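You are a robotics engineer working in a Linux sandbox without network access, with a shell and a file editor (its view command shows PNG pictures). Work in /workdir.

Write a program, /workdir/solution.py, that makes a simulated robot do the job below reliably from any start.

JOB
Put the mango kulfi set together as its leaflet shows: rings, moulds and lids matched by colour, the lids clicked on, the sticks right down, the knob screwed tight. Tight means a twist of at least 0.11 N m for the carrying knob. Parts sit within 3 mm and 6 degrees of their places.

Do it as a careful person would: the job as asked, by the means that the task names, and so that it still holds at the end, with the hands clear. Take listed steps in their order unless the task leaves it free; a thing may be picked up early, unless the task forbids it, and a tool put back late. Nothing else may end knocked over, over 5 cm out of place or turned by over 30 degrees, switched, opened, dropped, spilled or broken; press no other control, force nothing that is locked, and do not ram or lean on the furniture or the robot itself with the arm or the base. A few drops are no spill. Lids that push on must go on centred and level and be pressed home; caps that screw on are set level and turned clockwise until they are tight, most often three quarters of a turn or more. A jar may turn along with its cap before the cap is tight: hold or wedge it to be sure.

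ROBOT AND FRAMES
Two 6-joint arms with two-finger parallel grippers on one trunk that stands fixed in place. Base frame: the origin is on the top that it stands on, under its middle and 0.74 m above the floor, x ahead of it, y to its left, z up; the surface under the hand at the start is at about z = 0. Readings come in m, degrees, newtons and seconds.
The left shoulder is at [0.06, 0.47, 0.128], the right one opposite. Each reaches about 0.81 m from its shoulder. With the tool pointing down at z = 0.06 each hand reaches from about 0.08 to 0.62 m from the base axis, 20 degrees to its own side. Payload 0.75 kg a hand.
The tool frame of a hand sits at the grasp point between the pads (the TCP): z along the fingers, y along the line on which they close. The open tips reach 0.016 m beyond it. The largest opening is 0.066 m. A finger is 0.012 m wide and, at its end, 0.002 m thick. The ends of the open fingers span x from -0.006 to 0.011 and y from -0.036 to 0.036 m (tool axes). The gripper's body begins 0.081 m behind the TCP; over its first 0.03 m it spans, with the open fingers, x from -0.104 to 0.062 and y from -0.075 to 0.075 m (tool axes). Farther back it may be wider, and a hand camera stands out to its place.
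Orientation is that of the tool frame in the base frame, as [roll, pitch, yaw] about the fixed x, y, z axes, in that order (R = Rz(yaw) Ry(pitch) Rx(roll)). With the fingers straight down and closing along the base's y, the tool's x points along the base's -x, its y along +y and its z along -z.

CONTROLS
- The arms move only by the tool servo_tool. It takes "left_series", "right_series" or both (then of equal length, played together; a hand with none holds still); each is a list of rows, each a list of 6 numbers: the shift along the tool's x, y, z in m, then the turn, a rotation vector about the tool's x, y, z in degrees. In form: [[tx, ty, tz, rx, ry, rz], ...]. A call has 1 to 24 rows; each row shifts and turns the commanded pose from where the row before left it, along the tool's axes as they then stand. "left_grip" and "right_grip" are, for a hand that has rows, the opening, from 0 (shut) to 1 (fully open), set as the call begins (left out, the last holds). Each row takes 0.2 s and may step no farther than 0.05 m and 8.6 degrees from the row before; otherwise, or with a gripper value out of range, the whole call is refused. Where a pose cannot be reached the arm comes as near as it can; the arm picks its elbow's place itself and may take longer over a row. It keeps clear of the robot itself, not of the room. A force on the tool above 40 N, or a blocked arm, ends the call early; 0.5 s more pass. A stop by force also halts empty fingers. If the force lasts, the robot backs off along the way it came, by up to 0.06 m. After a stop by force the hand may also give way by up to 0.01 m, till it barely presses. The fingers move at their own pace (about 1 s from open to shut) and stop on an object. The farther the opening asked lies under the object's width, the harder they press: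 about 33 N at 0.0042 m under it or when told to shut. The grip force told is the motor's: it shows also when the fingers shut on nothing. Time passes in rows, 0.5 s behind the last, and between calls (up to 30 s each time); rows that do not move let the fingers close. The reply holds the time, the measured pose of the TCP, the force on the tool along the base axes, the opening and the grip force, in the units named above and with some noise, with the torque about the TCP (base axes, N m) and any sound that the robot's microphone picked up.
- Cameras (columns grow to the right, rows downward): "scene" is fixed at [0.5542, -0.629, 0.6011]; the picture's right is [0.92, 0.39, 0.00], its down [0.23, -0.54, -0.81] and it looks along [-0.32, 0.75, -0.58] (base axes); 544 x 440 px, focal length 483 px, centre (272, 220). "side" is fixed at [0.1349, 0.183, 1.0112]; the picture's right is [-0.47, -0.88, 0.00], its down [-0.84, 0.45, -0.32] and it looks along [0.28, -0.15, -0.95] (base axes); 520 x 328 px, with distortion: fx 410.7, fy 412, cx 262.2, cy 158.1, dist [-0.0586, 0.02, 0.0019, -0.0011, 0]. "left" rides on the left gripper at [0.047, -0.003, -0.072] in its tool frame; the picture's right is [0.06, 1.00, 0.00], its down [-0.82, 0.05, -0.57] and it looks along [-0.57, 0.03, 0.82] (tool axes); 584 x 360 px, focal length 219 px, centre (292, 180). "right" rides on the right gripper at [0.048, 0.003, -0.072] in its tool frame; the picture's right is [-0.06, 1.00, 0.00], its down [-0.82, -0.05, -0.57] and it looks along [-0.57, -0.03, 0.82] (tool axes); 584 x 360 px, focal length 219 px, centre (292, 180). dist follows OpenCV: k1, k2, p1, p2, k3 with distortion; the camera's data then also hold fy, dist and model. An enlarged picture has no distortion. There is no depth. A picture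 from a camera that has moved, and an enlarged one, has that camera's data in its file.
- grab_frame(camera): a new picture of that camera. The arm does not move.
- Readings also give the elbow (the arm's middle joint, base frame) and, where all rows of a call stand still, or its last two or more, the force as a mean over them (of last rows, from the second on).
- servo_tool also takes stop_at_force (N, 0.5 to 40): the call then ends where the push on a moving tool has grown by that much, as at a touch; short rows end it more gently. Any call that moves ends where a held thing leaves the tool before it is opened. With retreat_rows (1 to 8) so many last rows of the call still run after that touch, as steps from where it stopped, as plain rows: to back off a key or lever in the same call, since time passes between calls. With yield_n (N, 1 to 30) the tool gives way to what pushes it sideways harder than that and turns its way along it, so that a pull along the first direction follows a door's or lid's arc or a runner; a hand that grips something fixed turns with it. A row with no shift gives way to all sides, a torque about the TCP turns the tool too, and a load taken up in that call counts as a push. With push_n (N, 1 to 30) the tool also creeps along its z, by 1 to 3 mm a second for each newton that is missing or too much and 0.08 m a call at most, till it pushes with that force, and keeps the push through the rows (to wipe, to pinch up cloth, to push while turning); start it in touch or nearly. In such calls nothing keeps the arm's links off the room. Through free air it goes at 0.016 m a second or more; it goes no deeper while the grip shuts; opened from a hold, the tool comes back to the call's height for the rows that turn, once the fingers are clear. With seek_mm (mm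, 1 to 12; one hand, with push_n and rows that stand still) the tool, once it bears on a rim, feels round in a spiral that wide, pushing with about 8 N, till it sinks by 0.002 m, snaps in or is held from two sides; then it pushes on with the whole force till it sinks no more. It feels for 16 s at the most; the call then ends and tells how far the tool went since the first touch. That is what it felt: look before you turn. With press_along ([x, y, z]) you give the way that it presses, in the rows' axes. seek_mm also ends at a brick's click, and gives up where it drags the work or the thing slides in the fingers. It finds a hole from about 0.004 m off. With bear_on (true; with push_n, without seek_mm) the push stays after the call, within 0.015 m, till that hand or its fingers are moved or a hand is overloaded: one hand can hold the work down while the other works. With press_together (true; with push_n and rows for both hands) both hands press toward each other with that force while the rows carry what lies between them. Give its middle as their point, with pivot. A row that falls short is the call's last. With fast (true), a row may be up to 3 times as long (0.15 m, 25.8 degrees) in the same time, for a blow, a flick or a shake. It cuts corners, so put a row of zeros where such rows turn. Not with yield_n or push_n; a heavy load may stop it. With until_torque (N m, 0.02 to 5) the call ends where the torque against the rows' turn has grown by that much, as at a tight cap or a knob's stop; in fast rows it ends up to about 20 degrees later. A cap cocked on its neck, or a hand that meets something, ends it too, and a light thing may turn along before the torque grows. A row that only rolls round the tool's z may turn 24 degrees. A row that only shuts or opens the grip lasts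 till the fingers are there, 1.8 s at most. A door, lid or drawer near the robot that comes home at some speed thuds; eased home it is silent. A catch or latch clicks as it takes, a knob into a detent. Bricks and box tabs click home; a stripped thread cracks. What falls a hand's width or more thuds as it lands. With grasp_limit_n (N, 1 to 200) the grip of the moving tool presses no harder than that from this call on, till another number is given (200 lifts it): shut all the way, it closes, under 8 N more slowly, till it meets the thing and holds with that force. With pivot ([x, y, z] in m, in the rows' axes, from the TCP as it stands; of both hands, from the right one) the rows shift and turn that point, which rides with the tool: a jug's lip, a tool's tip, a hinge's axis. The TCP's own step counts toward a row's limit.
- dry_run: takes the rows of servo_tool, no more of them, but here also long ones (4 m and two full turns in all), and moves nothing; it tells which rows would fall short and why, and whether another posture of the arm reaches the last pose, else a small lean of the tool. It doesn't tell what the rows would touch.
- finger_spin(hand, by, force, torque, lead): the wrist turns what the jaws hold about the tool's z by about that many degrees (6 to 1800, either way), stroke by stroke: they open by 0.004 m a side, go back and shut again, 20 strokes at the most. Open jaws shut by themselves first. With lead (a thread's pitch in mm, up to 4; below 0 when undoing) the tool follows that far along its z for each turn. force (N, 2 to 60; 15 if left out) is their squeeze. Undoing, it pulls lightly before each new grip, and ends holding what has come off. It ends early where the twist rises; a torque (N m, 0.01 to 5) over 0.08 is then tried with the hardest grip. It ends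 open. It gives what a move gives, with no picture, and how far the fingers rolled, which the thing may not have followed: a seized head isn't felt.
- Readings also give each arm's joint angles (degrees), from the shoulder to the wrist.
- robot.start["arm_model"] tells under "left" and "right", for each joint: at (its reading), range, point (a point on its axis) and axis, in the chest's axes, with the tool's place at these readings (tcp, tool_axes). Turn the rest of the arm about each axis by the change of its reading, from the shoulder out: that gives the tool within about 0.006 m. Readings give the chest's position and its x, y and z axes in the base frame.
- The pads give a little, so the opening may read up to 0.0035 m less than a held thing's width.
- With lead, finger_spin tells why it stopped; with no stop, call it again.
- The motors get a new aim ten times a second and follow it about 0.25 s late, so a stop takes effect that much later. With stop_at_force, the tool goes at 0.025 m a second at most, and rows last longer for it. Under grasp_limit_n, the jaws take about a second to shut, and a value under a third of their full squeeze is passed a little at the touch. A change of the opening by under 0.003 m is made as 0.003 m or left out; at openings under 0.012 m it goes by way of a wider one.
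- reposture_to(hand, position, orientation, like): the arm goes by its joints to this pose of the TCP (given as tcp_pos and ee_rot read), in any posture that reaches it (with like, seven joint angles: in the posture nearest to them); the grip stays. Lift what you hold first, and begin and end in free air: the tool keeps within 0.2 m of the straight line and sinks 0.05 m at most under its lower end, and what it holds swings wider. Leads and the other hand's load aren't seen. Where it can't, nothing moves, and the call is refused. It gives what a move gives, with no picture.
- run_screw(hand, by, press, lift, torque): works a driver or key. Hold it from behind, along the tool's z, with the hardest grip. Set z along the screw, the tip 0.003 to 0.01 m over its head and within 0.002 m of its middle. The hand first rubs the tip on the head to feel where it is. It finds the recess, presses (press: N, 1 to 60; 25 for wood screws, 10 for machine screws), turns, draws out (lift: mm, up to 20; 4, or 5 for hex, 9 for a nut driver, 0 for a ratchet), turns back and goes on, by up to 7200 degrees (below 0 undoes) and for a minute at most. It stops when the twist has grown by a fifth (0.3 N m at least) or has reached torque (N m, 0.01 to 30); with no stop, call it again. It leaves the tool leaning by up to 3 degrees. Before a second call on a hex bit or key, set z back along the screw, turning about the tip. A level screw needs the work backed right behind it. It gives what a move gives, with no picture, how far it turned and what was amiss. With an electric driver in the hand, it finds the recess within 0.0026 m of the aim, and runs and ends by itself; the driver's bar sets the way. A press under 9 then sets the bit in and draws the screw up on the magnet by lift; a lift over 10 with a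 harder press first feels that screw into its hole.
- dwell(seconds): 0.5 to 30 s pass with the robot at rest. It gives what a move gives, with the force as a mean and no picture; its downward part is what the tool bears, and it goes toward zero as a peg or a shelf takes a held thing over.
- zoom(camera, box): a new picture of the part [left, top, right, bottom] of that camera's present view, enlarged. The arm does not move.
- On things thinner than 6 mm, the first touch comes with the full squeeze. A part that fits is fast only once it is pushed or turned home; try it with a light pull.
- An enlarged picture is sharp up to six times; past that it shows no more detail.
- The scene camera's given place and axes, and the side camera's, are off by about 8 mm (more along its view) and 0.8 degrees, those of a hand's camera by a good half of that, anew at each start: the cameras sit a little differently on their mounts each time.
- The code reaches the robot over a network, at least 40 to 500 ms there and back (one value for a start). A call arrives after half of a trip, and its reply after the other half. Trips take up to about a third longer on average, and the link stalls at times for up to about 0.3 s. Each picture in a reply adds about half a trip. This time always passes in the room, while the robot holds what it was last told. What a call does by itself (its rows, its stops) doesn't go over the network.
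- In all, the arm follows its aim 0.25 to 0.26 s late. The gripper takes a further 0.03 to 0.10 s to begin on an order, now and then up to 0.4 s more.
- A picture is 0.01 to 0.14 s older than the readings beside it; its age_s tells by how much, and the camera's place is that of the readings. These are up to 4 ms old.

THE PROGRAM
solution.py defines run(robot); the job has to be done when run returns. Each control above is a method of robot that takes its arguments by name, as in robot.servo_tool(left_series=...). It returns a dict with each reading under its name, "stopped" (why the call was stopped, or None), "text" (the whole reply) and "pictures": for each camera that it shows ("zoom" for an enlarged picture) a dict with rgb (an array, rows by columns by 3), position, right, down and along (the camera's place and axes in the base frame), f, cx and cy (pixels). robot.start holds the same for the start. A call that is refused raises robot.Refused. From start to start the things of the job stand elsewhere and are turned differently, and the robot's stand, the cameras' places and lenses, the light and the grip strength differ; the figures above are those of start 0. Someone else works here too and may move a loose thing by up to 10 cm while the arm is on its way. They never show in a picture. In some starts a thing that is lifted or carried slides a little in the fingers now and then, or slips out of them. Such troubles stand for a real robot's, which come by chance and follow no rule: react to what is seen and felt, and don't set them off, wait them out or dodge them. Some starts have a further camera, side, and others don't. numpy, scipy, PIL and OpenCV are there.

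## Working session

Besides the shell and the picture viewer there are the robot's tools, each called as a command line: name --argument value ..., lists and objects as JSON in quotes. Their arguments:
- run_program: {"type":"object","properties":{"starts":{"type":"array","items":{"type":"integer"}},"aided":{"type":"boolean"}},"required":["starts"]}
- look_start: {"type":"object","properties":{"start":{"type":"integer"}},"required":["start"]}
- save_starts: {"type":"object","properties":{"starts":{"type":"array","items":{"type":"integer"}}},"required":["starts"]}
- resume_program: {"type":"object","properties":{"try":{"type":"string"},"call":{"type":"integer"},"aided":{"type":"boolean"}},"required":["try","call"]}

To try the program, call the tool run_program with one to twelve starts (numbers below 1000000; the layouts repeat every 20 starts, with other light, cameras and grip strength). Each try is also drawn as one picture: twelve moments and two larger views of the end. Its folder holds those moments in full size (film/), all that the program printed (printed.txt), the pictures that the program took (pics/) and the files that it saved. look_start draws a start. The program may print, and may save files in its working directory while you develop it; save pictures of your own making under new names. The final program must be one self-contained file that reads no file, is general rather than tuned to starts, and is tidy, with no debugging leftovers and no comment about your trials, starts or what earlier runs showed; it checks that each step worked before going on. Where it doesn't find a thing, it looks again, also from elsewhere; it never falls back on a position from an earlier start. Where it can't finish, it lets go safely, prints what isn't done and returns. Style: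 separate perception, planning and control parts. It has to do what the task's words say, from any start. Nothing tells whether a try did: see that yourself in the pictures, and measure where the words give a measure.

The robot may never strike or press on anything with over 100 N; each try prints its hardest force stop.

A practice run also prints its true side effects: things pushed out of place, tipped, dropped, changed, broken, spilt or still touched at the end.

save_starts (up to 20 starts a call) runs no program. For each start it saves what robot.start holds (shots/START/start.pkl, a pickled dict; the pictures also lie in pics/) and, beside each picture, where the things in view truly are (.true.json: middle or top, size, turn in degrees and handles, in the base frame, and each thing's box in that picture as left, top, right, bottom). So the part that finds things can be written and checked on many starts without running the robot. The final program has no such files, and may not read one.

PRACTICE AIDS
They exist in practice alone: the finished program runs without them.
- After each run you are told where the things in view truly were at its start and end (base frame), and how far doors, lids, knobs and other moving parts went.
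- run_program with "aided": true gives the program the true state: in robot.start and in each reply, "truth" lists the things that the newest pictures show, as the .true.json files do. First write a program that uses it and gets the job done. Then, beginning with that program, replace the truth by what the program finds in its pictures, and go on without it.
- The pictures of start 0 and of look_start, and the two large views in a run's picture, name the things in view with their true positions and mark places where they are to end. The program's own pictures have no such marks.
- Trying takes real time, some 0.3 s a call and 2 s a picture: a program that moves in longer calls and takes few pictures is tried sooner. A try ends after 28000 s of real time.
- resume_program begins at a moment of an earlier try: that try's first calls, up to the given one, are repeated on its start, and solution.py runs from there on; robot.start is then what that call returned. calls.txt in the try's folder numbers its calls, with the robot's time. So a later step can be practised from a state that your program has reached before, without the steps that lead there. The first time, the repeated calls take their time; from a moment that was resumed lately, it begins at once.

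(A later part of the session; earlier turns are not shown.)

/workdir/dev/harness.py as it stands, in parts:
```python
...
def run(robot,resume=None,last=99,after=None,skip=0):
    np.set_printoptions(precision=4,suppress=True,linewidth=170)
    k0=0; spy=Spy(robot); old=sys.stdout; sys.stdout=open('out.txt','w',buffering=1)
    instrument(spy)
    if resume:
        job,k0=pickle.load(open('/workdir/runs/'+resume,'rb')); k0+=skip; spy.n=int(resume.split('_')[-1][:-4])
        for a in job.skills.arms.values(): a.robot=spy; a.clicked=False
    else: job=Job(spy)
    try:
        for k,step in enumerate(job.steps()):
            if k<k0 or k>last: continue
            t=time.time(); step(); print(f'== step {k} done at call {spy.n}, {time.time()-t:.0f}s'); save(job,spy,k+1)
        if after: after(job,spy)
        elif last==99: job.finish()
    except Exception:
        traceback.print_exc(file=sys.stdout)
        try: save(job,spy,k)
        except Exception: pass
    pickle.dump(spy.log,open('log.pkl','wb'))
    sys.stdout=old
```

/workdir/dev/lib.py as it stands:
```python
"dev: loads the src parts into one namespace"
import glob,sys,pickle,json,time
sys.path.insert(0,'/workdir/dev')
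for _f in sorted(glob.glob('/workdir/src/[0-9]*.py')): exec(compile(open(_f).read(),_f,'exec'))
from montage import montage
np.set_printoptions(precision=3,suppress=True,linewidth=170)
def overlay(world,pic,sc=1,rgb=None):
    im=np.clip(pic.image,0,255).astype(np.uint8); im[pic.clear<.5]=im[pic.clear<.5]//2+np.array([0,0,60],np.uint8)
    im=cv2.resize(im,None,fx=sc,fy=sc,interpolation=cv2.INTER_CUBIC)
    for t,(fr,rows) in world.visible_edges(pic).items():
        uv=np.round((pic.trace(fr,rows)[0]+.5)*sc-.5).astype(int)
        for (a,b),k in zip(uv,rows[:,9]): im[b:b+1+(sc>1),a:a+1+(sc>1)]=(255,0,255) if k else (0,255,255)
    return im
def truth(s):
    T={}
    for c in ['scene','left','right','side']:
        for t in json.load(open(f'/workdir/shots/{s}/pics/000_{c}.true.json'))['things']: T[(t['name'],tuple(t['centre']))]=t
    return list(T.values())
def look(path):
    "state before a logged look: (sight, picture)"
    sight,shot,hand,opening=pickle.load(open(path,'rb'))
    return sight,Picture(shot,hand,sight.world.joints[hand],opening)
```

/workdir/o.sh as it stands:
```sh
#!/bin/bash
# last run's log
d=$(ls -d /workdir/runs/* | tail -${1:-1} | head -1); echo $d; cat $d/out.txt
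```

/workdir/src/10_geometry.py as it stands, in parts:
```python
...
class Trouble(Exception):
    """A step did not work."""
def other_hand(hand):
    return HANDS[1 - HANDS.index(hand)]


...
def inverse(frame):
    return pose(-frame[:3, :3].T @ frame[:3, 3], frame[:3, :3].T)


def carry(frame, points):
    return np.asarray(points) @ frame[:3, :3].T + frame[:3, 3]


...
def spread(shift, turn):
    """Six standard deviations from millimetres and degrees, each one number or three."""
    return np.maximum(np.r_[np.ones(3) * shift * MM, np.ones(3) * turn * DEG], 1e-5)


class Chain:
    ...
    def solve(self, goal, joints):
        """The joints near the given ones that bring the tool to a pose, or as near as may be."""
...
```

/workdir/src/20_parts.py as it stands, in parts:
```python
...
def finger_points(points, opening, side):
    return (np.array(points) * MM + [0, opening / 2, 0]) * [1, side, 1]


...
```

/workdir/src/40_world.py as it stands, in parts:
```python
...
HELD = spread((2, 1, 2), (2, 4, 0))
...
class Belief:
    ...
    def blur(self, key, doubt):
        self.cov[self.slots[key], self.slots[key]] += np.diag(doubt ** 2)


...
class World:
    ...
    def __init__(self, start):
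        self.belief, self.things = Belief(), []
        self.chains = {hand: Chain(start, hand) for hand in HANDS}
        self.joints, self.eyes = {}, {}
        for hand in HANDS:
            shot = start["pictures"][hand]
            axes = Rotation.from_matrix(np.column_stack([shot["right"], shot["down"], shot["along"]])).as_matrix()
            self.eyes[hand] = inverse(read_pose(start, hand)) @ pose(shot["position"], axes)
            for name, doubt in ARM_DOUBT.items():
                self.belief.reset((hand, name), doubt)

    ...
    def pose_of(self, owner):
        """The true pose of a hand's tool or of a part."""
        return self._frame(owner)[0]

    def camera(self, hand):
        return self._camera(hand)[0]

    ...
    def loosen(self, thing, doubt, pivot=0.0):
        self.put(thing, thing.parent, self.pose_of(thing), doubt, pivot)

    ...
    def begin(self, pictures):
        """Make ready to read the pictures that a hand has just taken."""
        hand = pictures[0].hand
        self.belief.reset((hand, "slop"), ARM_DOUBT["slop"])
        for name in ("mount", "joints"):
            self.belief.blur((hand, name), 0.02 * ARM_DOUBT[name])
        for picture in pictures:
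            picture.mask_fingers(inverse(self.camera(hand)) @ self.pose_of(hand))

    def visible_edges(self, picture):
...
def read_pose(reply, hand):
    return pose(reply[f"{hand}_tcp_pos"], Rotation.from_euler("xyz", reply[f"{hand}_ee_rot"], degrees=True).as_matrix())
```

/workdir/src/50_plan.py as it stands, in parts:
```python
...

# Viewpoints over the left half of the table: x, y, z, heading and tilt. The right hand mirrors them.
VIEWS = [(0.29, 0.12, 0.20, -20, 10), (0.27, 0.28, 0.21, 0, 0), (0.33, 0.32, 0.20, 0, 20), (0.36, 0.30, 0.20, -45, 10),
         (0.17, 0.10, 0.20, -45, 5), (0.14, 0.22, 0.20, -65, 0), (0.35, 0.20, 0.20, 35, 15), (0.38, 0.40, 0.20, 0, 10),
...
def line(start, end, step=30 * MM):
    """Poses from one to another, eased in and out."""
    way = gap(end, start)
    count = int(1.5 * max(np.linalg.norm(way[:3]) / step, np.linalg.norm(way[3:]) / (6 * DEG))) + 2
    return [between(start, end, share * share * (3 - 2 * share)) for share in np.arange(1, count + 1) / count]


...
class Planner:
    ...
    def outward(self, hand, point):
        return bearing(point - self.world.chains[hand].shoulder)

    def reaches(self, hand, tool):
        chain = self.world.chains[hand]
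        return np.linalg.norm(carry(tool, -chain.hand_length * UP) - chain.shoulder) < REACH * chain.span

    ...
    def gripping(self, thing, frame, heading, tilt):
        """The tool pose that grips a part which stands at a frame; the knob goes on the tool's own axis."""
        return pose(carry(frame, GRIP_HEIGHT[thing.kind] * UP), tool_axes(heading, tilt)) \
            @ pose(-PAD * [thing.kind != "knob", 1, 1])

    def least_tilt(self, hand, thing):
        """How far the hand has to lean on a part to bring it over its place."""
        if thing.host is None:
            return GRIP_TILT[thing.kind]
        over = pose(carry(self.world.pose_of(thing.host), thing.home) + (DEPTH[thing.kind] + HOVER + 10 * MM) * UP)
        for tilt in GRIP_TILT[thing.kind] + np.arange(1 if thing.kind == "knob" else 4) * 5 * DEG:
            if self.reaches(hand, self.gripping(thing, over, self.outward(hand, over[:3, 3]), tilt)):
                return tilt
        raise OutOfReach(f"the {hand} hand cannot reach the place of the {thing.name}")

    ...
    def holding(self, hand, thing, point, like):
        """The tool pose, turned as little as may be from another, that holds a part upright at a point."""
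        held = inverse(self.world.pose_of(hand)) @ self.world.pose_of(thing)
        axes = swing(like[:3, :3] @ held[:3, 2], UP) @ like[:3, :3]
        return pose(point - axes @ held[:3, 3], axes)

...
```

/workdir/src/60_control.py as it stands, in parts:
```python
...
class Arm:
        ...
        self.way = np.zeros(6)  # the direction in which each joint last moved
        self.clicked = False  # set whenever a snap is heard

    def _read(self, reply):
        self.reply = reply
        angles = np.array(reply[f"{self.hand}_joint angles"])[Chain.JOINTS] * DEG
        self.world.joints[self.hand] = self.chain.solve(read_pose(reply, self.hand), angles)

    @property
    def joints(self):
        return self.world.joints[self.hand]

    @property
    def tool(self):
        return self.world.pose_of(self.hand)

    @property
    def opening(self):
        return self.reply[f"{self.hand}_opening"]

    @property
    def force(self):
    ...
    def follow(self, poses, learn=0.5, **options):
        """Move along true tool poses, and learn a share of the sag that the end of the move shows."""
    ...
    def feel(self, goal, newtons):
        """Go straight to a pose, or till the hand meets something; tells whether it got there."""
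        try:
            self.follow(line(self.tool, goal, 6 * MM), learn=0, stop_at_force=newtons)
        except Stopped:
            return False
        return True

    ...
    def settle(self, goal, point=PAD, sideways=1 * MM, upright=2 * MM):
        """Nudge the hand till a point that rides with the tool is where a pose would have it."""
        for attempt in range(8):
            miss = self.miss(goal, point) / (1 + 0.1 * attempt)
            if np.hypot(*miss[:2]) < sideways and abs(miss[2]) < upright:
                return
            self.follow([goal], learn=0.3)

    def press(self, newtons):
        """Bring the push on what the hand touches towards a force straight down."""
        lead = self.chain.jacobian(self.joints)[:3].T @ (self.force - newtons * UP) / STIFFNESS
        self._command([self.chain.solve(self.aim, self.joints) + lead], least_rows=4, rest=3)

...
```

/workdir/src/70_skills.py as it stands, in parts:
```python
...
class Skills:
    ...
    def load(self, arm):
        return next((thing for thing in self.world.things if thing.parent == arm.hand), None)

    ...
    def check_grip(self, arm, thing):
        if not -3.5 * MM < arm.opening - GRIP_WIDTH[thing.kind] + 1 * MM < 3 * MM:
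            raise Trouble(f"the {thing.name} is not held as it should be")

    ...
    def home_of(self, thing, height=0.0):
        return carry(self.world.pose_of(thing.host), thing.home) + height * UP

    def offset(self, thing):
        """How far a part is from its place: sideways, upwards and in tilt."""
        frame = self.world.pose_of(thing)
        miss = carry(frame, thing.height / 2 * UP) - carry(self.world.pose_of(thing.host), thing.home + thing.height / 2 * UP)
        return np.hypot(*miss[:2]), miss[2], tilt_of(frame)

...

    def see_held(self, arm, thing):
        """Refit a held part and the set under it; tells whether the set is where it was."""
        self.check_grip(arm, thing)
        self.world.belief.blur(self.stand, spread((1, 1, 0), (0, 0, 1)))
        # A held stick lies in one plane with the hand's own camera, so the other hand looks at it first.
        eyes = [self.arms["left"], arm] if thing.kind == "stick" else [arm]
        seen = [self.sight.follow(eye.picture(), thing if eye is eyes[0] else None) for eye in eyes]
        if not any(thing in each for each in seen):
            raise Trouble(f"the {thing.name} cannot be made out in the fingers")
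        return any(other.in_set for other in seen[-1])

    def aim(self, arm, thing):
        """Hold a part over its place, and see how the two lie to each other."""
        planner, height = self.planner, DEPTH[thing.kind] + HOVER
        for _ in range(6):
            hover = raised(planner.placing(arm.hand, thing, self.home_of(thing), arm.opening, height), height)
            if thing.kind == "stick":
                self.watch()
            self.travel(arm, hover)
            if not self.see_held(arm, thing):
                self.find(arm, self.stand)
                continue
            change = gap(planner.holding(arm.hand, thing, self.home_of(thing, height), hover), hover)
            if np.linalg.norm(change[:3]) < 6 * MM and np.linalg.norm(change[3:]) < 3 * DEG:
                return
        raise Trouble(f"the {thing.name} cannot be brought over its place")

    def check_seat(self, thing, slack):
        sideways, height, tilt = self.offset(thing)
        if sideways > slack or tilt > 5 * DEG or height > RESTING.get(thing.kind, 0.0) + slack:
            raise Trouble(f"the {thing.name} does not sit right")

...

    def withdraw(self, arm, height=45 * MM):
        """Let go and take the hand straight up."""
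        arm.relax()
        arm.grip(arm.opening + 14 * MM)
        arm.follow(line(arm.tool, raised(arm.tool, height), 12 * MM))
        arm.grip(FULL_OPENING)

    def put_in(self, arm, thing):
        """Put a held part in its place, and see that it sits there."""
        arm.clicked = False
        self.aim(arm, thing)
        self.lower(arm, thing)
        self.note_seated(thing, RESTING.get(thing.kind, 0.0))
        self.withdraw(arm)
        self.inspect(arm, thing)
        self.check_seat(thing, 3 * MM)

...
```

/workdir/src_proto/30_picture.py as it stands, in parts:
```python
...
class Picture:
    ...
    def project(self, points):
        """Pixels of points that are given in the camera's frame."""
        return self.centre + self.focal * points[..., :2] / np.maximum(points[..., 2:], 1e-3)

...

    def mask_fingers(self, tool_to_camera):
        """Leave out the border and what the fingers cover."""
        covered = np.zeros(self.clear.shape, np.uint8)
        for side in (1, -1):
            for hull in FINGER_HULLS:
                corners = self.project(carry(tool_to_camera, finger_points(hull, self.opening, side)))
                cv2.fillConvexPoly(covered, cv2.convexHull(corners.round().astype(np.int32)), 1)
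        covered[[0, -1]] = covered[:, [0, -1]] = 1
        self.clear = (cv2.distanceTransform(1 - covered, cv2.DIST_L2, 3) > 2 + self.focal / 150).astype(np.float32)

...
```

View /tmp/m.png

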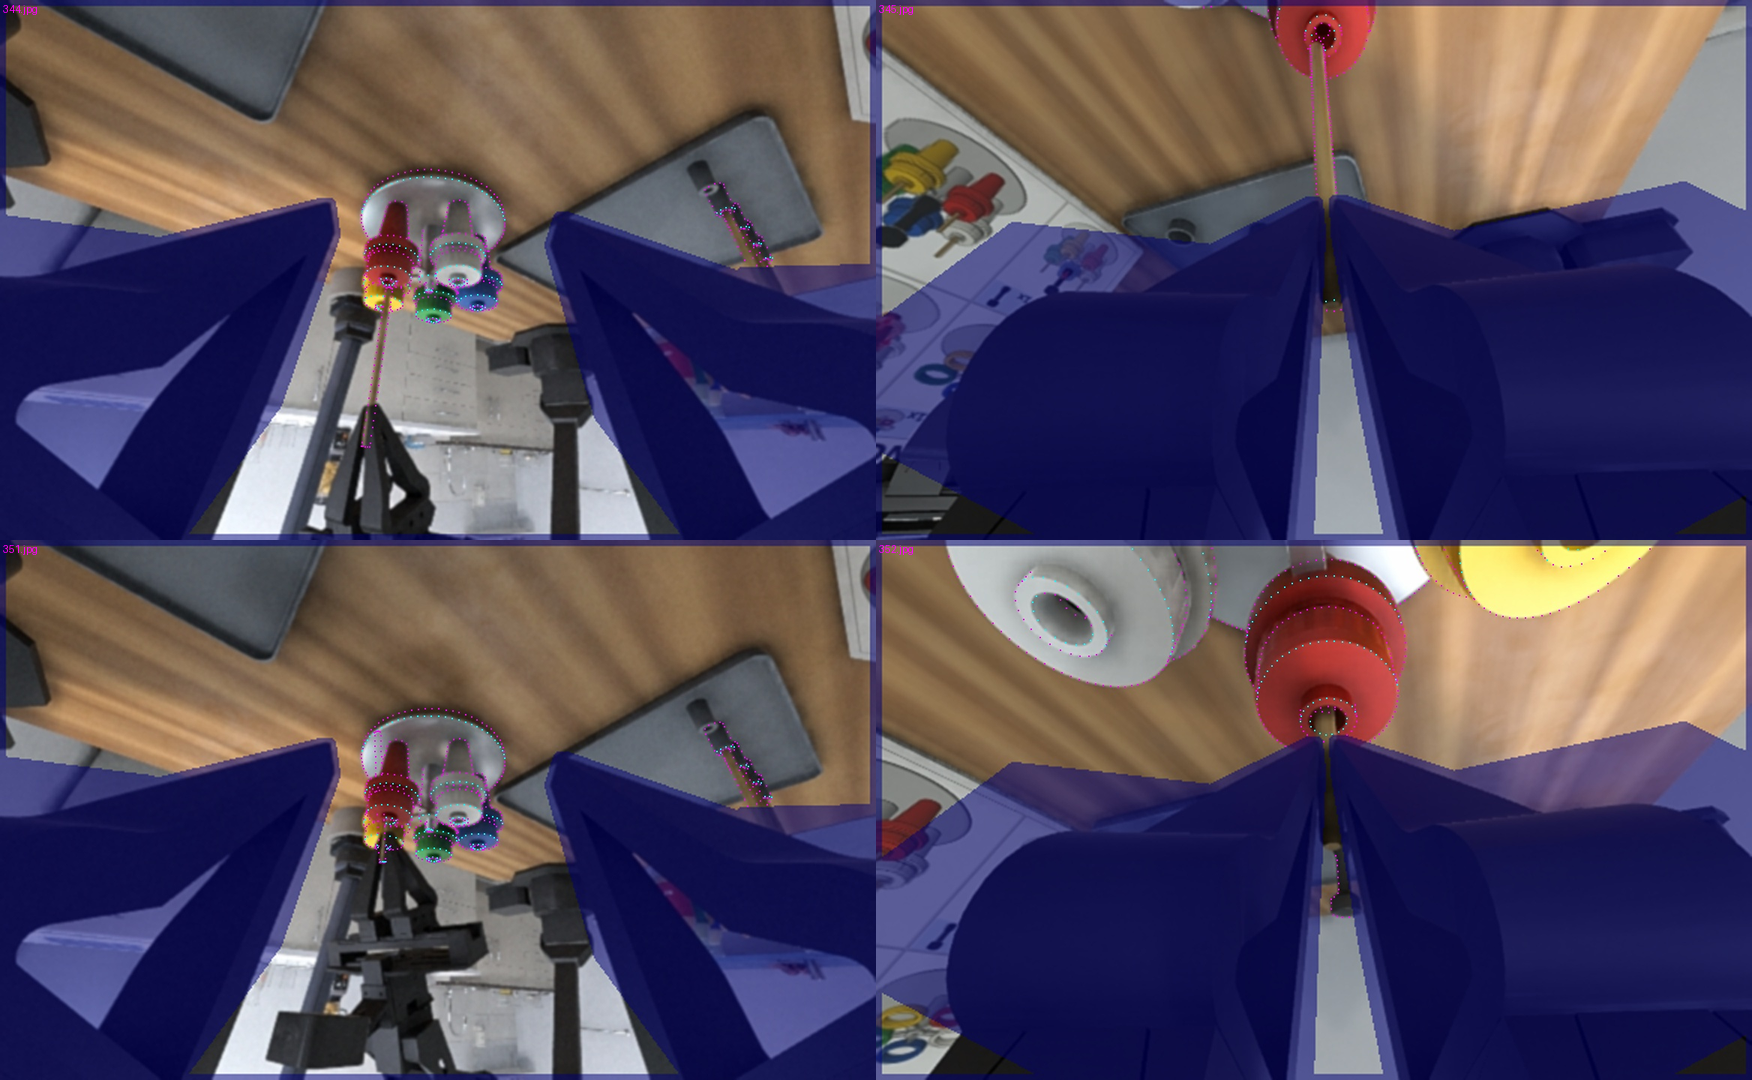

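```bash
cd /workdir; python3 - <<'EOF'
import re
def sub(path, old, new, count=1):
    s=open(path).read()
    assert old in s, (path, old)
    open(path,'w').write(s.replace(old,new,count))

# masks for both hands' fingers
sub('src/30_picture.py','''    def mask_fingers(self, tool_to_camera):
        """Leave out the border and what the fingers cover."""
        covered = np.zeros(self.clear.shape, np.uint8)
        for side in (1, -1):
            for hull in FINGER_HULLS:
                corners = self.project(carry(tool_to_camera, finger_points(hull, self.opening, side)))
                cv2.fillConvexPoly(covered, cv2.convexHull(corners.round().astype(np.int32)), 1)
''','''    def mask(self, hulls):
        """Leave out the border and what some convex hulls, given in the camera's frame, cover."""
        covered = np.zeros(self.clear.shape, np.uint8)
        for hull in hulls:
            cv2.fillConvexPoly(covered, cv2.convexHull(self.project(hull).round().astype(np.int32)), 1)
''')
sub('src/40_world.py','''        for picture in pictures:
            picture.mask_fingers(inverse(self.camera(hand)) @ self.pose_of(hand))
''','''        own, others = ([carry(inverse(self.camera(hand)) @ self.pose_of(each), finger_points(hull, self.openings[each], side))
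                        for side in (1, -1) for hull in FINGER_HULLS] for each in (hand, other_hand(hand)))
        for picture in pictures:
            picture.mask(own + [hull for hull in others if hull[:, 2].min() > 0.05])
''')
sub('src/40_world.py','self.joints, self.eyes = {}, {}','self.joints, self.openings, self.eyes = {}, {}, {}')
sub('src/60_control.py','''        self.world.joints[self.hand] = self.chain.solve(read_pose(reply, self.hand), angles)
''','''        self.world.joints[self.hand] = self.chain.solve(read_pose(reply, self.hand), angles)
        self.world.openings[self.hand] = self.opening
''')
sub('src/60_control.py','''    @property
    def twist(self):
        """The torque against a clockwise roll of a hand that points down."""
        return self.reply[f"{self.hand}_ft_torque"][2]

''','')
sub('src/50_plan.py','''            if self.reaches(hand, self.gripping(thing, over, self.outward(hand, over[:3, 3]), tilt)):''',
'''            if self.reaches(hand, self.gripping(thing, over, self.outward(hand, over[:3, 3]), tilt - SPARE_TILT)):''')
sub('src/50_plan.py','''
# Viewpoints over''','''SPARE_TILT = 9 * DEG  # how far a part may turn in the fingers and still be brought over its place

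# Viewpoints over''')

sub('src/70_skills.py','''    def see_held(self, arm, thing):
        """Refit a held part and the set under it; tells whether the set is where it was."""
        self.check_grip(arm, thing)
        self.world.belief.blur(self.stand, spread((1, 1, 0), (0, 0, 1)))
''','''    def see_held(self, arm, thing, afresh):
        """Refit a held part and the set under it; tells whether the set is where it was."""
        self.check_grip(arm, thing)
        self.world.belief.blur(self.stand, spread((1, 1, 0), (0, 0, 1)))
        self.world.loosen(thing, HELD, thing.pivot)
''')
sub('src/70_skills.py','thing if eye is eyes[0] else None','thing if afresh and eye is eyes[0] else None')
sub('src/70_skills.py','if not self.see_held(arm, thing):','if not self.see_held(arm, thing, afresh=True):')
s=open('src/70_skills.py').read()
a=s.index('    def check_seat'); b=s.index('    def withdraw')
s=s[:a]+'''    def check_seat(self, thing, slack, level):
        sideways, height, tilt = self.offset(thing)
        if sideways > slack or tilt > 5 * DEG or height > level + slack:
            raise Trouble(f"the {thing.name} does not sit right")

    def holding_at(self, arm, thing, height):
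        return self.planner.holding(arm.hand, thing, self.home_of(thing, height), arm.tool)

    def lower(self, arm, thing):
        """Lower a held part into its place till it comes to rest."""
        above, level = self.holding_at(arm, thing, DEPTH[thing.kind] + 3 * MM), RESTING.get(thing.kind, 0.0)
        arm.follow(line(arm.tool, above, 4 * MM))
        arm.settle(above, (inverse(arm.tool) @ self.world.pose_of(thing))[:3, 3])
        if thing.kind == "stick":  # farther down, the mould hides it
            entered = DEPTH["stick"] - 20 * MM
            arm.feel(self.holding_at(arm, thing, entered), 12)
            self.see_held(arm, thing, afresh=False)
            self.check_seat(thing, 5 * MM, entered)
        arm.feel(self.holding_at(arm, thing, level - 1 * MM), 12)
        self.check_grip(arm, thing)
        arm.press(8)
        if thing.kind != "stick":
            self.see_held(arm, thing, afresh=False)
        self.check_seat(thing, 5 * MM, level)

'''+s[b:]
s=s.replace("self.check_seat(thing, 3 * MM)","self.check_seat(thing, 3 * MM, RESTING.get(thing.kind, 0.0))")
open('src/70_skills.py','w').write(s)
sub('dev/harness.py',"a.robot=spy; a.clicked=False","a.robot=spy; a.clicked=False; a.world.__dict__.setdefault('openings',{})[a.hand]=a.opening")
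EOF
cat solution.py; ls runs/022_start32/ck_*; cat runs/022_start32/calls.txt | sed -n '180,190p'
```

```text
import sys; sys.path.insert(0,'/workdir/dev')
import harness
def run(robot): harness.run(robot,resume='021_start32/ck_147.pkl')
runs/022_start32/ck_183.pkl
runs/022_start32/ck_222.pkl
runs/022_start32/ck_258.pkl
runs/022_start32/ck_294.pkl
runs/022_start32/ck_332.pkl
runs/022_start32/ck_465.pkl
180 342.8 s servo_tool
181 344.4 s servo_tool
182 345.7 s servo_tool
183 345.8 s grab_frame
184 351.6 s servo_tool
185 351.7 s grab_frame
186 353.1 s servo_tool
187 354.2 s servo_tool
188 356.4 s servo_tool
189 357.5 s servo_tool
190 359.2 s servo_tool
```

```bash
cd /workdir; cat > solution.py <<'EOF'
import sys; sys.path.insert(0,'/workdir/dev')
import harness
def run(robot): harness.run(robot,resume='022_start32/ck_332.pkl')
EOF
```

```text
(no output)
```

resume_program --try "022_start32" --call 332

```text
start 32: the program ran to its end; ended at 998 s after 218 calls; force stops 0; side effects: none; picture: runs/023_start32/film.png
truly, at the start (base frame, m): kulfi stand middle [0.332, 0.058, 0.047], turned 161.0 degrees; red kulfi mould middle [0.45, 0.33, 0.045], turned -90.0 degrees; yellow kulfi mould middle [0.36, 0.37, 0.045], turned -90.0 degrees; green kulfi mould middle [0.45, 0.41, 0.045], turned -90.0 degrees; blue kulfi mould middle [0.45, 0.25, 0.045], turned -90.0 degrees; white kulfi mould middle [0.36, 0.29, 0.045], turned -90.0 degrees; bamboo stick middle [0.439, -0.114, 0.069], turned -88.0 degrees; bamboo stick middle [0.44, -0.159, 0.069], turned -88.0 degrees; bamboo stick middle [0.441, -0.204, 0.069], turned -88.0 degrees; bamboo stick middle [0.442, -0.249, 0.069], turned -88.0 degrees; bamboo stick middle [0.444, -0.294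, 0.069], turned -88.0 degrees; red mould lid middle [0.349, -0.286, 0.015], turned -88.0 degrees; yellow mould lid middle [0.344, -0.126, 0.015], turned -88.0 degrees; green mould lid middle [0.26, -0.169, 0.015], turned -88.0 degrees; blue mould lid middle [0.346, -0.206, 0.015], turned -88.0 degrees; white mould lid middle [0.262, -0.249, 0.015], turned -88.0 degrees
truly, at the end (base frame, m): kulfi stand middle [0.203, 0.012, 0.047], turned 170.0 degrees; red kulfi mould middle [0.213, 0.068, 0.055], turned -146.0 degrees; yellow kulfi mould middle [0.155, 0.038, 0.055], turned -147.0 degrees; green kulfi mould middle [0.164, -0.026, 0.055], turned -163.0 degrees; blue kulfi mould middle [0.228, -0.037, 0.055], turned -133.0 degrees; white kulfi mould middle [0.259, 0.021, 0.055], turned -126.0 degrees; bamboo stick middle [0.214, 0.068, 0.083], turned -40.0 degrees; bamboo stick middle [0.258, 0.02, 0.083], turned -47.0 degrees; bamboo stick middle [0.156, 0.038, 0.083], turned -18.0 degrees; bamboo stick middle [0.228, -0.036, 0.083], turned -46.0 degrees; bamboo stick middle [0.165, -0.026, 0.083], turned -38.0 degrees; red mould lid middle [0.213, 0.068, 0.095], turned -40.0 degrees; yellow mould lid middle [0.155, 0.038, 0.095], turned -103.0 degrees; green mould lid middle [0.164, -0.026, 0.095], turned -71.0 degrees; blue mould lid middle [0.228, -0.037, 0.095], turned -46.0 degrees; white mould lid middle [0.259, 0.021, 0.095], turned -53.0 degrees
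```

```bash
cd /workdir; ./o.sh | cut -c1-170 | sed -E 's/(basti,)+/ba*,/; s/(follow . )[a-z*,]+/\1/' | tail -130
```

```text
/workdir/runs/023_start32
   [334] follow r  
   [340] settle 3x [-0.9 0.7 -1.5]->[0.2 0.2 1.6] 
   [341] grip bamboo stick at [436.0 -114.5 4.0] open 4.6 head 13 tilt 27 clear 17 
   [347] follow l  held [0.7 1.0 -0.7 -0.3 0.7 0.2] 
   [348] follow r  held [-1.5 -1.5 0.3 0.6 -0.8 -0.3] 
   [350] settle 1x [-0.7 0.1 -3.0]->[-0.6 0.8 -1.5] 
   [352] follow l  held [0.2 0.3 -0.1 -0.1 0.2 0.0] 
   [353] follow r  held [0.5 -0.3 -0.1 0.1 0.1 -0.1] 
   [355] press 8 F[-2.0 -4.2 5.1] z135.1 
   [355] lower bamboo stick off 2.5 z 0.7 tilt 0.3 F[-2.0 -4.2 5.1] 
   [360] follow r  
   [360] inspect bamboo stick off 0.9 z 0.5 tilt 1.3 
== step 13 done at call 360, 46s
   [362] follow r  
   [366] grip bamboo stick at [437.0 -159.2 4.0] open 4.6 head 10 tilt 22 clear 17 
   [369] follow l  held [-0.7 -0.7 0.7 0.1 -1.0 -0.0] 
   [370] follow r  held [-2.1 0.7 -0.5 0.1 -1.1 -0.0] 
   [372] settle 1x [-2.2 0.4 2.1]->[-1.0 -0.3 0.3] 
   [374] follow l  held [-0.2 0.4 0.1 -0.2 -0.2 0.1] 
   [375] follow r  held [-1.0 -0.3 0.3 0.2 -0.4 -0.1] 
   [377] press 8 F[-1.8 -4.4 7.6] z135.5 
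   [377] lower bamboo stick off 1.5 z 0.9 tilt 0.3 F[-1.8 -4.4 7.6] 
   [382] follow r  
   [382] inspect bamboo stick off 1.0 z -0.2 tilt 0.8 
== step 14 done at call 382, 37s
   [384] follow r  
   [388] grip bamboo stick at [439.1 -204.3 4.0] open 4.6 head 5 tilt 22 clear 16 
   [392] follow l  held [2.3 0.7 -1.4 -0.4 0.9 0.2] 
   [393] follow r  held [-1.2 -1.1 0.6 0.1 0.1 -0.0] 
   [395] settle 1x [-2.3 -0.1 1.7]->[-0.1 -0.0 -0.1] 
   [397] follow l  held [-0.1 0.1 0.0 -0.1 -0.4 0.0] 
   [398] follow r  held [-0.4 0.2 -0.1 -0.1 0.2 0.0] 
   [400] press 8 F[-0.7 -3.8 6.7] z137.5 
   [400] lower bamboo stick off 0.9 z 1.2 tilt 0.4 F[-0.7 -3.8 6.7] 
   [405] follow r  
   [405] inspect bamboo stick off 0.5 z -1.1 tilt 0.3 
== step 15 done at call 405, 39s
   [407] follow r  
   [411] settle 1x [0.8 -0.8 -1.6]->[0.3 0.7 0.9] 
   [412] grip bamboo stick at [440.5 -249.1 4.0] open 4.6 head 15 tilt 22 clear 16 
   [416] follow l  held [1.8 -0.6 -0.7 0.1 0.7 -0.0] 
   [417] follow r  held [1.2 0.4 -0.4 -0.2 0.9 0.1] 
   [420] settle 2x [-2.9 0.7 -1.3]->[0.5 -0.2 -0.5] 
   [422] follow l  held [0.6 -0.1 -0.3 -0.0 0.2 0.0] 
   [423] follow r  held [-0.1 -0.0 -0.3 0.1 0.3 -0.0] 
   [425] press 8 F[-0.4 -0.3 8.2] z134.5 
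   [425] lower bamboo stick off 1.4 z -0.5 tilt 0.2 F[-0.4 -0.3 8.2] 
   [430] follow r  
   [430] inspect bamboo stick off 0.5 z 0.3 tilt 0.4 
== step 16 done at call 430, 41s
   [432] follow r  
   [436] grip bamboo stick at [441.9 -294.5 4.0] open 4.6 head 25 tilt 22 clear 218 
   [440] follow l  held [2.0 1.1 -1.6 -0.5 1.1 0.2] 
   [441] follow r  held [-1.6 -0.9 0.5 0.4 -0.8 -0.2] 
   [443] settle 1x [-3.4 1.5 0.0]->[-0.1 -0.0 0.7] 
   [445] follow l  held [-0.6 0.4 0.2 -0.2 -0.4 0.1] 
   [446] follow r  held [0.1 -0.2 -0.1 0.1 0.1 -0.1] 
   [448] press 8 F[0.4 1.0 9.0] z136.7 
   [448] lower bamboo stick off 0.5 z 1.0 tilt 0.2 F[0.4 1.0 9.0] 
   [453] follow r  
   [453] inspect bamboo stick off 0.5 z 0.2 tilt 0.4 
== step 17 done at call 453, 43s
   [457] follow l  
   [461] grip black knob at [266.5 328.4 4.0] open 30.1 head -34 tilt 0 clear 139 
   [465] follow l  held [0.0 -0.3 -1.4 -0.2 -0.0 0.0] 
   [467] settle 1x [-1.8 -1.0 0.3]->[-0.6 -0.6 0.8] 
   [469] press 8 F[-0.3 1.2 4.4] z178.3 
   [470] follow l  held [0.8 -0.6 0.1 0.4 0.6 -0.0] 
   [470] lower black knob off 0.4 z 8.1 tilt 0.5 F[-0.3 1.2 4.4] 
   [475] follow l  
   [475] inspect black knob off 1.1 z 7.9 tilt 1.2 
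   [477] follow l  
   [482] press 5 F[-0.0 -0.6 -0.1] z180.5 
   [486] follow l  
   [486] inspect black knob off 1.1 z 7.1 tilt 0.9 
   [486] stroke firm False turn 299 at [198.1 12.6] yaw -62.3 
   [489] press 5 F[0.9 -2.9 4.5] z179.4 
   [493] follow l  
   [493] inspect black knob off 0.9 z 5.8 tilt 0.7 
   [493] stroke firm False turn 300 at [198.2 13.1] yaw -62.4 
   [499] follow l  
   [499] inspect black knob off 0.9 z 4.7 tilt 0.6 
   [499] stroke firm False turn 300 at [198.4 13.1] yaw -62.4 
   [502] settle 2x [-0.3 -0.8 -2.1]->[-0.1 -0.8 -1.1] 
   [507] follow l  
   [507] inspect black knob off 0.8 z 3.5 tilt 0.4 
   [507] stroke firm False turn 300 at [198.2 13.1] yaw -62.4 
   [510] settle 2x [-0.2 0.4 -3.3]->[-0.2 0.4 1.6] 
   [515] follow l  
   [515] inspect black knob off 0.8 z 2.5 tilt 0.4 
   [515] stroke firm False turn 299 at [198.4 13.3] yaw -62.4 
   [521] follow l  
   [521] inspect black knob off 0.6 z 1.4 tilt 0.0 
   [521] stroke firm False turn 300 at [198.4 13.1] yaw -62.4 
   [523] settle 1x [-0.1 1.2 0.6]->[-0.1 -0.0 -0.6] 
   [530] follow l  
   [530] inspect black knob off 0.5 z 0.3 tilt 0.2 
   [530] stroke firm True turn 300 at [199.6 13.0] yaw -63.4 
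   [533] >> stopped in row 17 (left hand): the torque grew by the amount asked; the commanded pose is now the measured one
   [536] follow l  
   [536] inspect black knob off 0.7 z -0.1 tilt 0.3 
   [536] stroke firm True turn 93 at [200.5 12.5] yaw -63.3 
   [538] settle 1x [-0.5 -1.4 -1.2]->[-0.6 -0.9 1.3] 
   [540] >> stopped in row 3 (left hand): the torque grew by the amount asked; the commanded pose is now the measured one
   [543] follow l  
   [543] inspect black knob off 0.7 z -0.1 tilt 0.2 
   [543] stroke firm True turn 6 at [200.7 12.8] yaw -63.1 
== step 18 done at call 547, 224s
The set is put together.
```

```bash
cd /workdir; python3 - <<'EOF'
import pickle
L=pickle.load(open('runs/023_start32/log.pkl','rb'))
for n,name,k,r in L:
    if n>=522 and name=='servo_tool':
        print(n,{a:b for a,b in k.items() if 'series' not in a},len(k.get('left_series',[])),r['left_ft_torque'],r['left_contact_force'],r['left_joint angles'][-1],r['left_opening'],r['stopped'])
EOF
ls runs/023_start32 | tr '\n' ' '; cat runs/023_start32/printed.txt | tail
```

```text
522 {} 15 [0.11, 0.03, -0.01] [1.0, -4.8, 1.4] 150.0 0.0661 None
523 {} 2 [-0.07, 0.06, -0.01] [-1.0, 4.9, -1.6] 150.0 0.0661 None
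524 {'grasp_limit_n': 200, 'left_grip': 0.0} 1 [-0.04, -0.11, 0.0] [-1.5, 4.3, -0.5] 150.0 0.0304 None
525 {'until_torque': 0.17} 24 [0.08, 0.31, 0.03] [0.3, 1.4, 4.9] 6.2 0.0304 None
526 {'until_torque': 0.17} 24 [-0.28, 0.08, 0.05] [-0.6, 1.3, 0.6] -137.7 0.0304 None
527 {'until_torque': 0.17} 4 [-0.37, 0.12, 0.03] [-1.4, 6.6, 0.3] -149.6 0.0304 None
528 {} 3 [0.11, 0.0, 0.0] [0.4, -0.8, -1.0] -149.8 0.0304 None
529 {'grasp_limit_n': 200, 'left_grip': 1.0} 1 [-0.04, 0.06, -0.05] [0.2, -0.4, 0.8] -149.8 0.0661 None
531 {} 15 [-0.01, 0.0, 0.01] [-0.5, 2.3, -2.0] 149.7 0.0661 None
532 {'grasp_limit_n': 200, 'left_grip': 0.0} 1 [0.07, 0.0, -0.03] [0.3, 3.4, -0.2] 149.7 0.0301 None
533 {'until_torque': 0.17} 24 [-0.23, -0.15, -0.14] [-1.3, 2.1, 0.3] 56.9 0.0301 stopped in row 17 (left hand): the torque grew by the amount asked; the commanded pose is now the measured one
534 {} 3 [0.11, 0.03, -0.13] [1.9, -6.8, 1.7] 57.0 0.0301 None
535 {'grasp_limit_n': 200, 'left_grip': 1.0} 1 [0.11, -0.06, -0.01] [2.0, -5.5, 1.1] 57.6 0.0661 None
537 {} 6 [-0.06, -0.05, 0.03] [-1.5, 0.8, -1.8] 150.8 0.0661 None
538 {} 2 [0.12, 0.02, -0.01] [1.9, -5.2, 2.4] 151.7 0.0661 None
539 {'grasp_limit_n': 200, 'left_grip': 0.0} 1 [0.11, -0.01, 0.02] [1.4, -4.9, 1.3] 151.8 0.0304 None
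540 {'until_torque': 0.17} 24 [-0.09, -0.16, -0.21] [-0.4, 1.7, 0.7] 146.3 0.0304 stopped in row 3 (left hand): the torque grew by the amount asked; the commanded pose is now the measured one
541 {} 3 [0.05, -0.03, -0.24] [0.3, -1.4, 0.5] 146.4 0.0304 None
542 {'grasp_limit_n': 200, 'left_grip': 1.0} 1 [0.0, -0.01, 0.01] [0.3, -0.8, 0.9] 147.7 0.0661 None
544 {} 3 [0.1, -0.06, -0.01] [0.8, -1.7, -0.5] 148.9 0.0661 None
545 {'grasp_limit_n': 200, 'left_grip': 1.0} 1 [0.01, -0.07, 0.01] [-0.4, -1.8, -0.3] 148.9 0.0661 None
546 {} 8 [-0.1, -0.07, 0.04] [-1.8, 7.0, -2.7] 150.4 0.0661 None
547 {'grasp_limit_n': 200, 'left_grip': 1.0} 1 [-0.05, -0.11, 0.02] [-2.9, 7.3, -2.9] 150.4 0.0661 None
548 {} 24 [0.01, -0.04, 0.01] [2.7, -1.2, 2.4] 24.9 0.0661 None
549 {} 5 [-0.08, -0.12, 0.01] [3.2, -1.1, 1.7] 6.9 0.0661 None
550 {} 0 [-0.06, -0.11, -0.01] [2.9, -1.2, 1.5] 6.9 0.0661 None
calls.txt ck_360.pkl ck_382.pkl ck_405.pkl ck_430.pkl ck_453.pkl ck_547.pkl film film.png log.pkl out.txt ov pics printed.txt solution.py 
```

View /workdir/runs/023_start32/film.png

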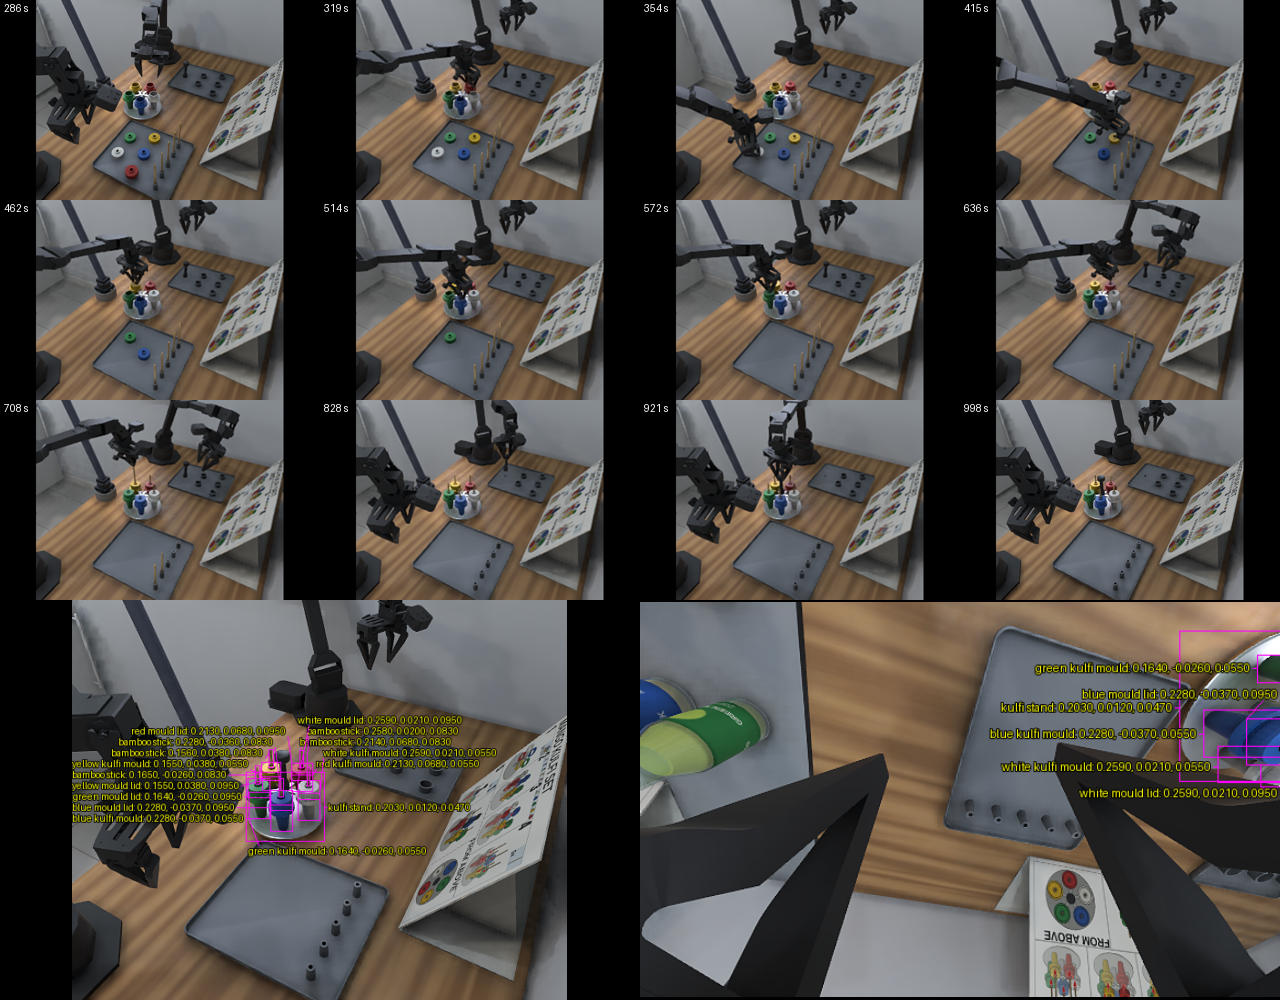

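```bash
cd /workdir; python3 - <<'EOF'
import pickle,glob,os
for d in ['014_start0','015_start0','016_start0','018_start23','021_start25','021_start26']:
    p=f'runs/{d}/log.pkl'
    if not os.path.exists(p): print(d,'none'); continue
    L=pickle.load(open(p,'rb')); print(d,len(L))
    idx=[i for i,(n,name,k,r) in enumerate(L) if 'until_torque' in k or name=='finger_spin']
    sel=sorted(set(idx[-5:]+[i+1 for i in idx[-3:]]+[i+2 for i in idx[-1:]]))
    for i in sel:
        if i>=len(L): continue
        n,name,k,r=L[i]
        if name=='grab_frame': continue
        rows=k.get('left_series',[])
        print('  ',n,{a:b for a,b in k.items() if 'series' not in a},len(rows),round(rows[0][5],1) if rows else '',r['left_ft_torque'][2],r['left_joint angles'][-1],r['left_opening'],(r['stopped'] or '')[:20])
EOF
```

```text
014_start0 10
   440 {'hand': 'left', 'by': 360, 'force': 25, 'torque': 0.2, 'lead': 2} 0  0.03 -144.6 0.0473 
   441 {'hand': 'left', 'by': 360, 'force': 25, 'torque': 0.2, 'lead': 2} 0  0.03 -144.1 0.0661 
   442 {'hand': 'left', 'by': 360, 'force': 25, 'torque': 0.2, 'lead': 2} 0  -0.02 -143.1 0.0473 
015_start0 65
   487 {'until_torque': 0.25} 7 20.0 0.03 -49.0 0.0304 
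   488 {'until_torque': 0.25} 7 20.0 0.02 -149.3 0.0304 
   495 {'until_torque': 0.25} 7 20.0 0.02 51.1 0.0304 
   496 {'until_torque': 0.25} 7 20.0 0.15 -48.2 0.0301 
   497 {'until_torque': 0.25} 7 20.0 -0.08 -74.0 0.0304 stopped in row 4 (le
016_start0 none
018_start23 84
   391 {'until_torque': 0.2} 15 23.0 0.06 -149.4 0.0312 
   398 {'until_torque': 0.2} 15 23.1 0.01 -149.5 0.0312 
   404 {'until_torque': 0.2} 15 23.1 0.04 -149.3 0.0308 
   405 {} 3 -0.1 0.0 -149.3 0.0308 
   410 {'until_torque': 0.2} 15 23.1 0.03 -149.5 0.031 
   411 {} 3 -0.0 0.01 -149.5 0.031 
   418 {'until_torque': 0.2} 24 6.0 -0.05 61.9 0.0304 stopped in row 16 (l
   419 {} 3 -0.0 -0.02 61.8 0.0304 
   420 {'grasp_limit_n': 200, 'left_grip': 1.0} 1 0.0 -0.03 61.8 0.0656 
021_start25 429
   395 {'until_torque': 0.2} 15 23.1 0.02 -150.1 0.031 
   401 {'until_torque': 0.2} 15 23.1 0.02 -150.1 0.0314 
   407 {'until_torque': 0.2} 15 23.1 0.02 -149.8 0.031 
   408 {} 3 -0.1 0.02 -149.9 0.031 
   414 {'until_torque': 0.2} 15 23.1 0.07 -150.0 0.0308 
   415 {} 3 -0.1 0.0 -150.0 0.0308 
   420 {'until_torque': 0.2} 24 6.0 -0.05 69.9 0.0304 stopped in row 14 (l
   421 {} 3 -0.1 -0.08 70.0 0.0304 
   422 {'grasp_limit_n': 200, 'left_grip': 1.0} 1 0.0 0.0 70.3 0.066 
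021_start26 420
   382 {'until_torque': 0.2} 15 23.1 0.06 -149.3 0.031 
   389 {'until_torque': 0.2} 15 23.1 0.03 -149.5 0.0312 
   395 {'until_torque': 0.2} 15 23.1 0.04 -149.5 0.031 
   396 {} 3 -0.1 0.03 -149.5 0.031 
   404 {'until_torque': 0.2} 15 23.0 0.04 -149.4 0.031 
   405 {} 3 -0.2 -0.01 -149.4 0.031 
   411 {'until_torque': 0.2} 24 6.0 -0.12 59.1 0.0305 stopped in row 16 (l
   412 {} 3 0.0 -0.08 59.0 0.0305 
   413 {'grasp_limit_n': 200, 'left_grip': 1.0} 1 0.0 0.01 59.2 0.0655 
```

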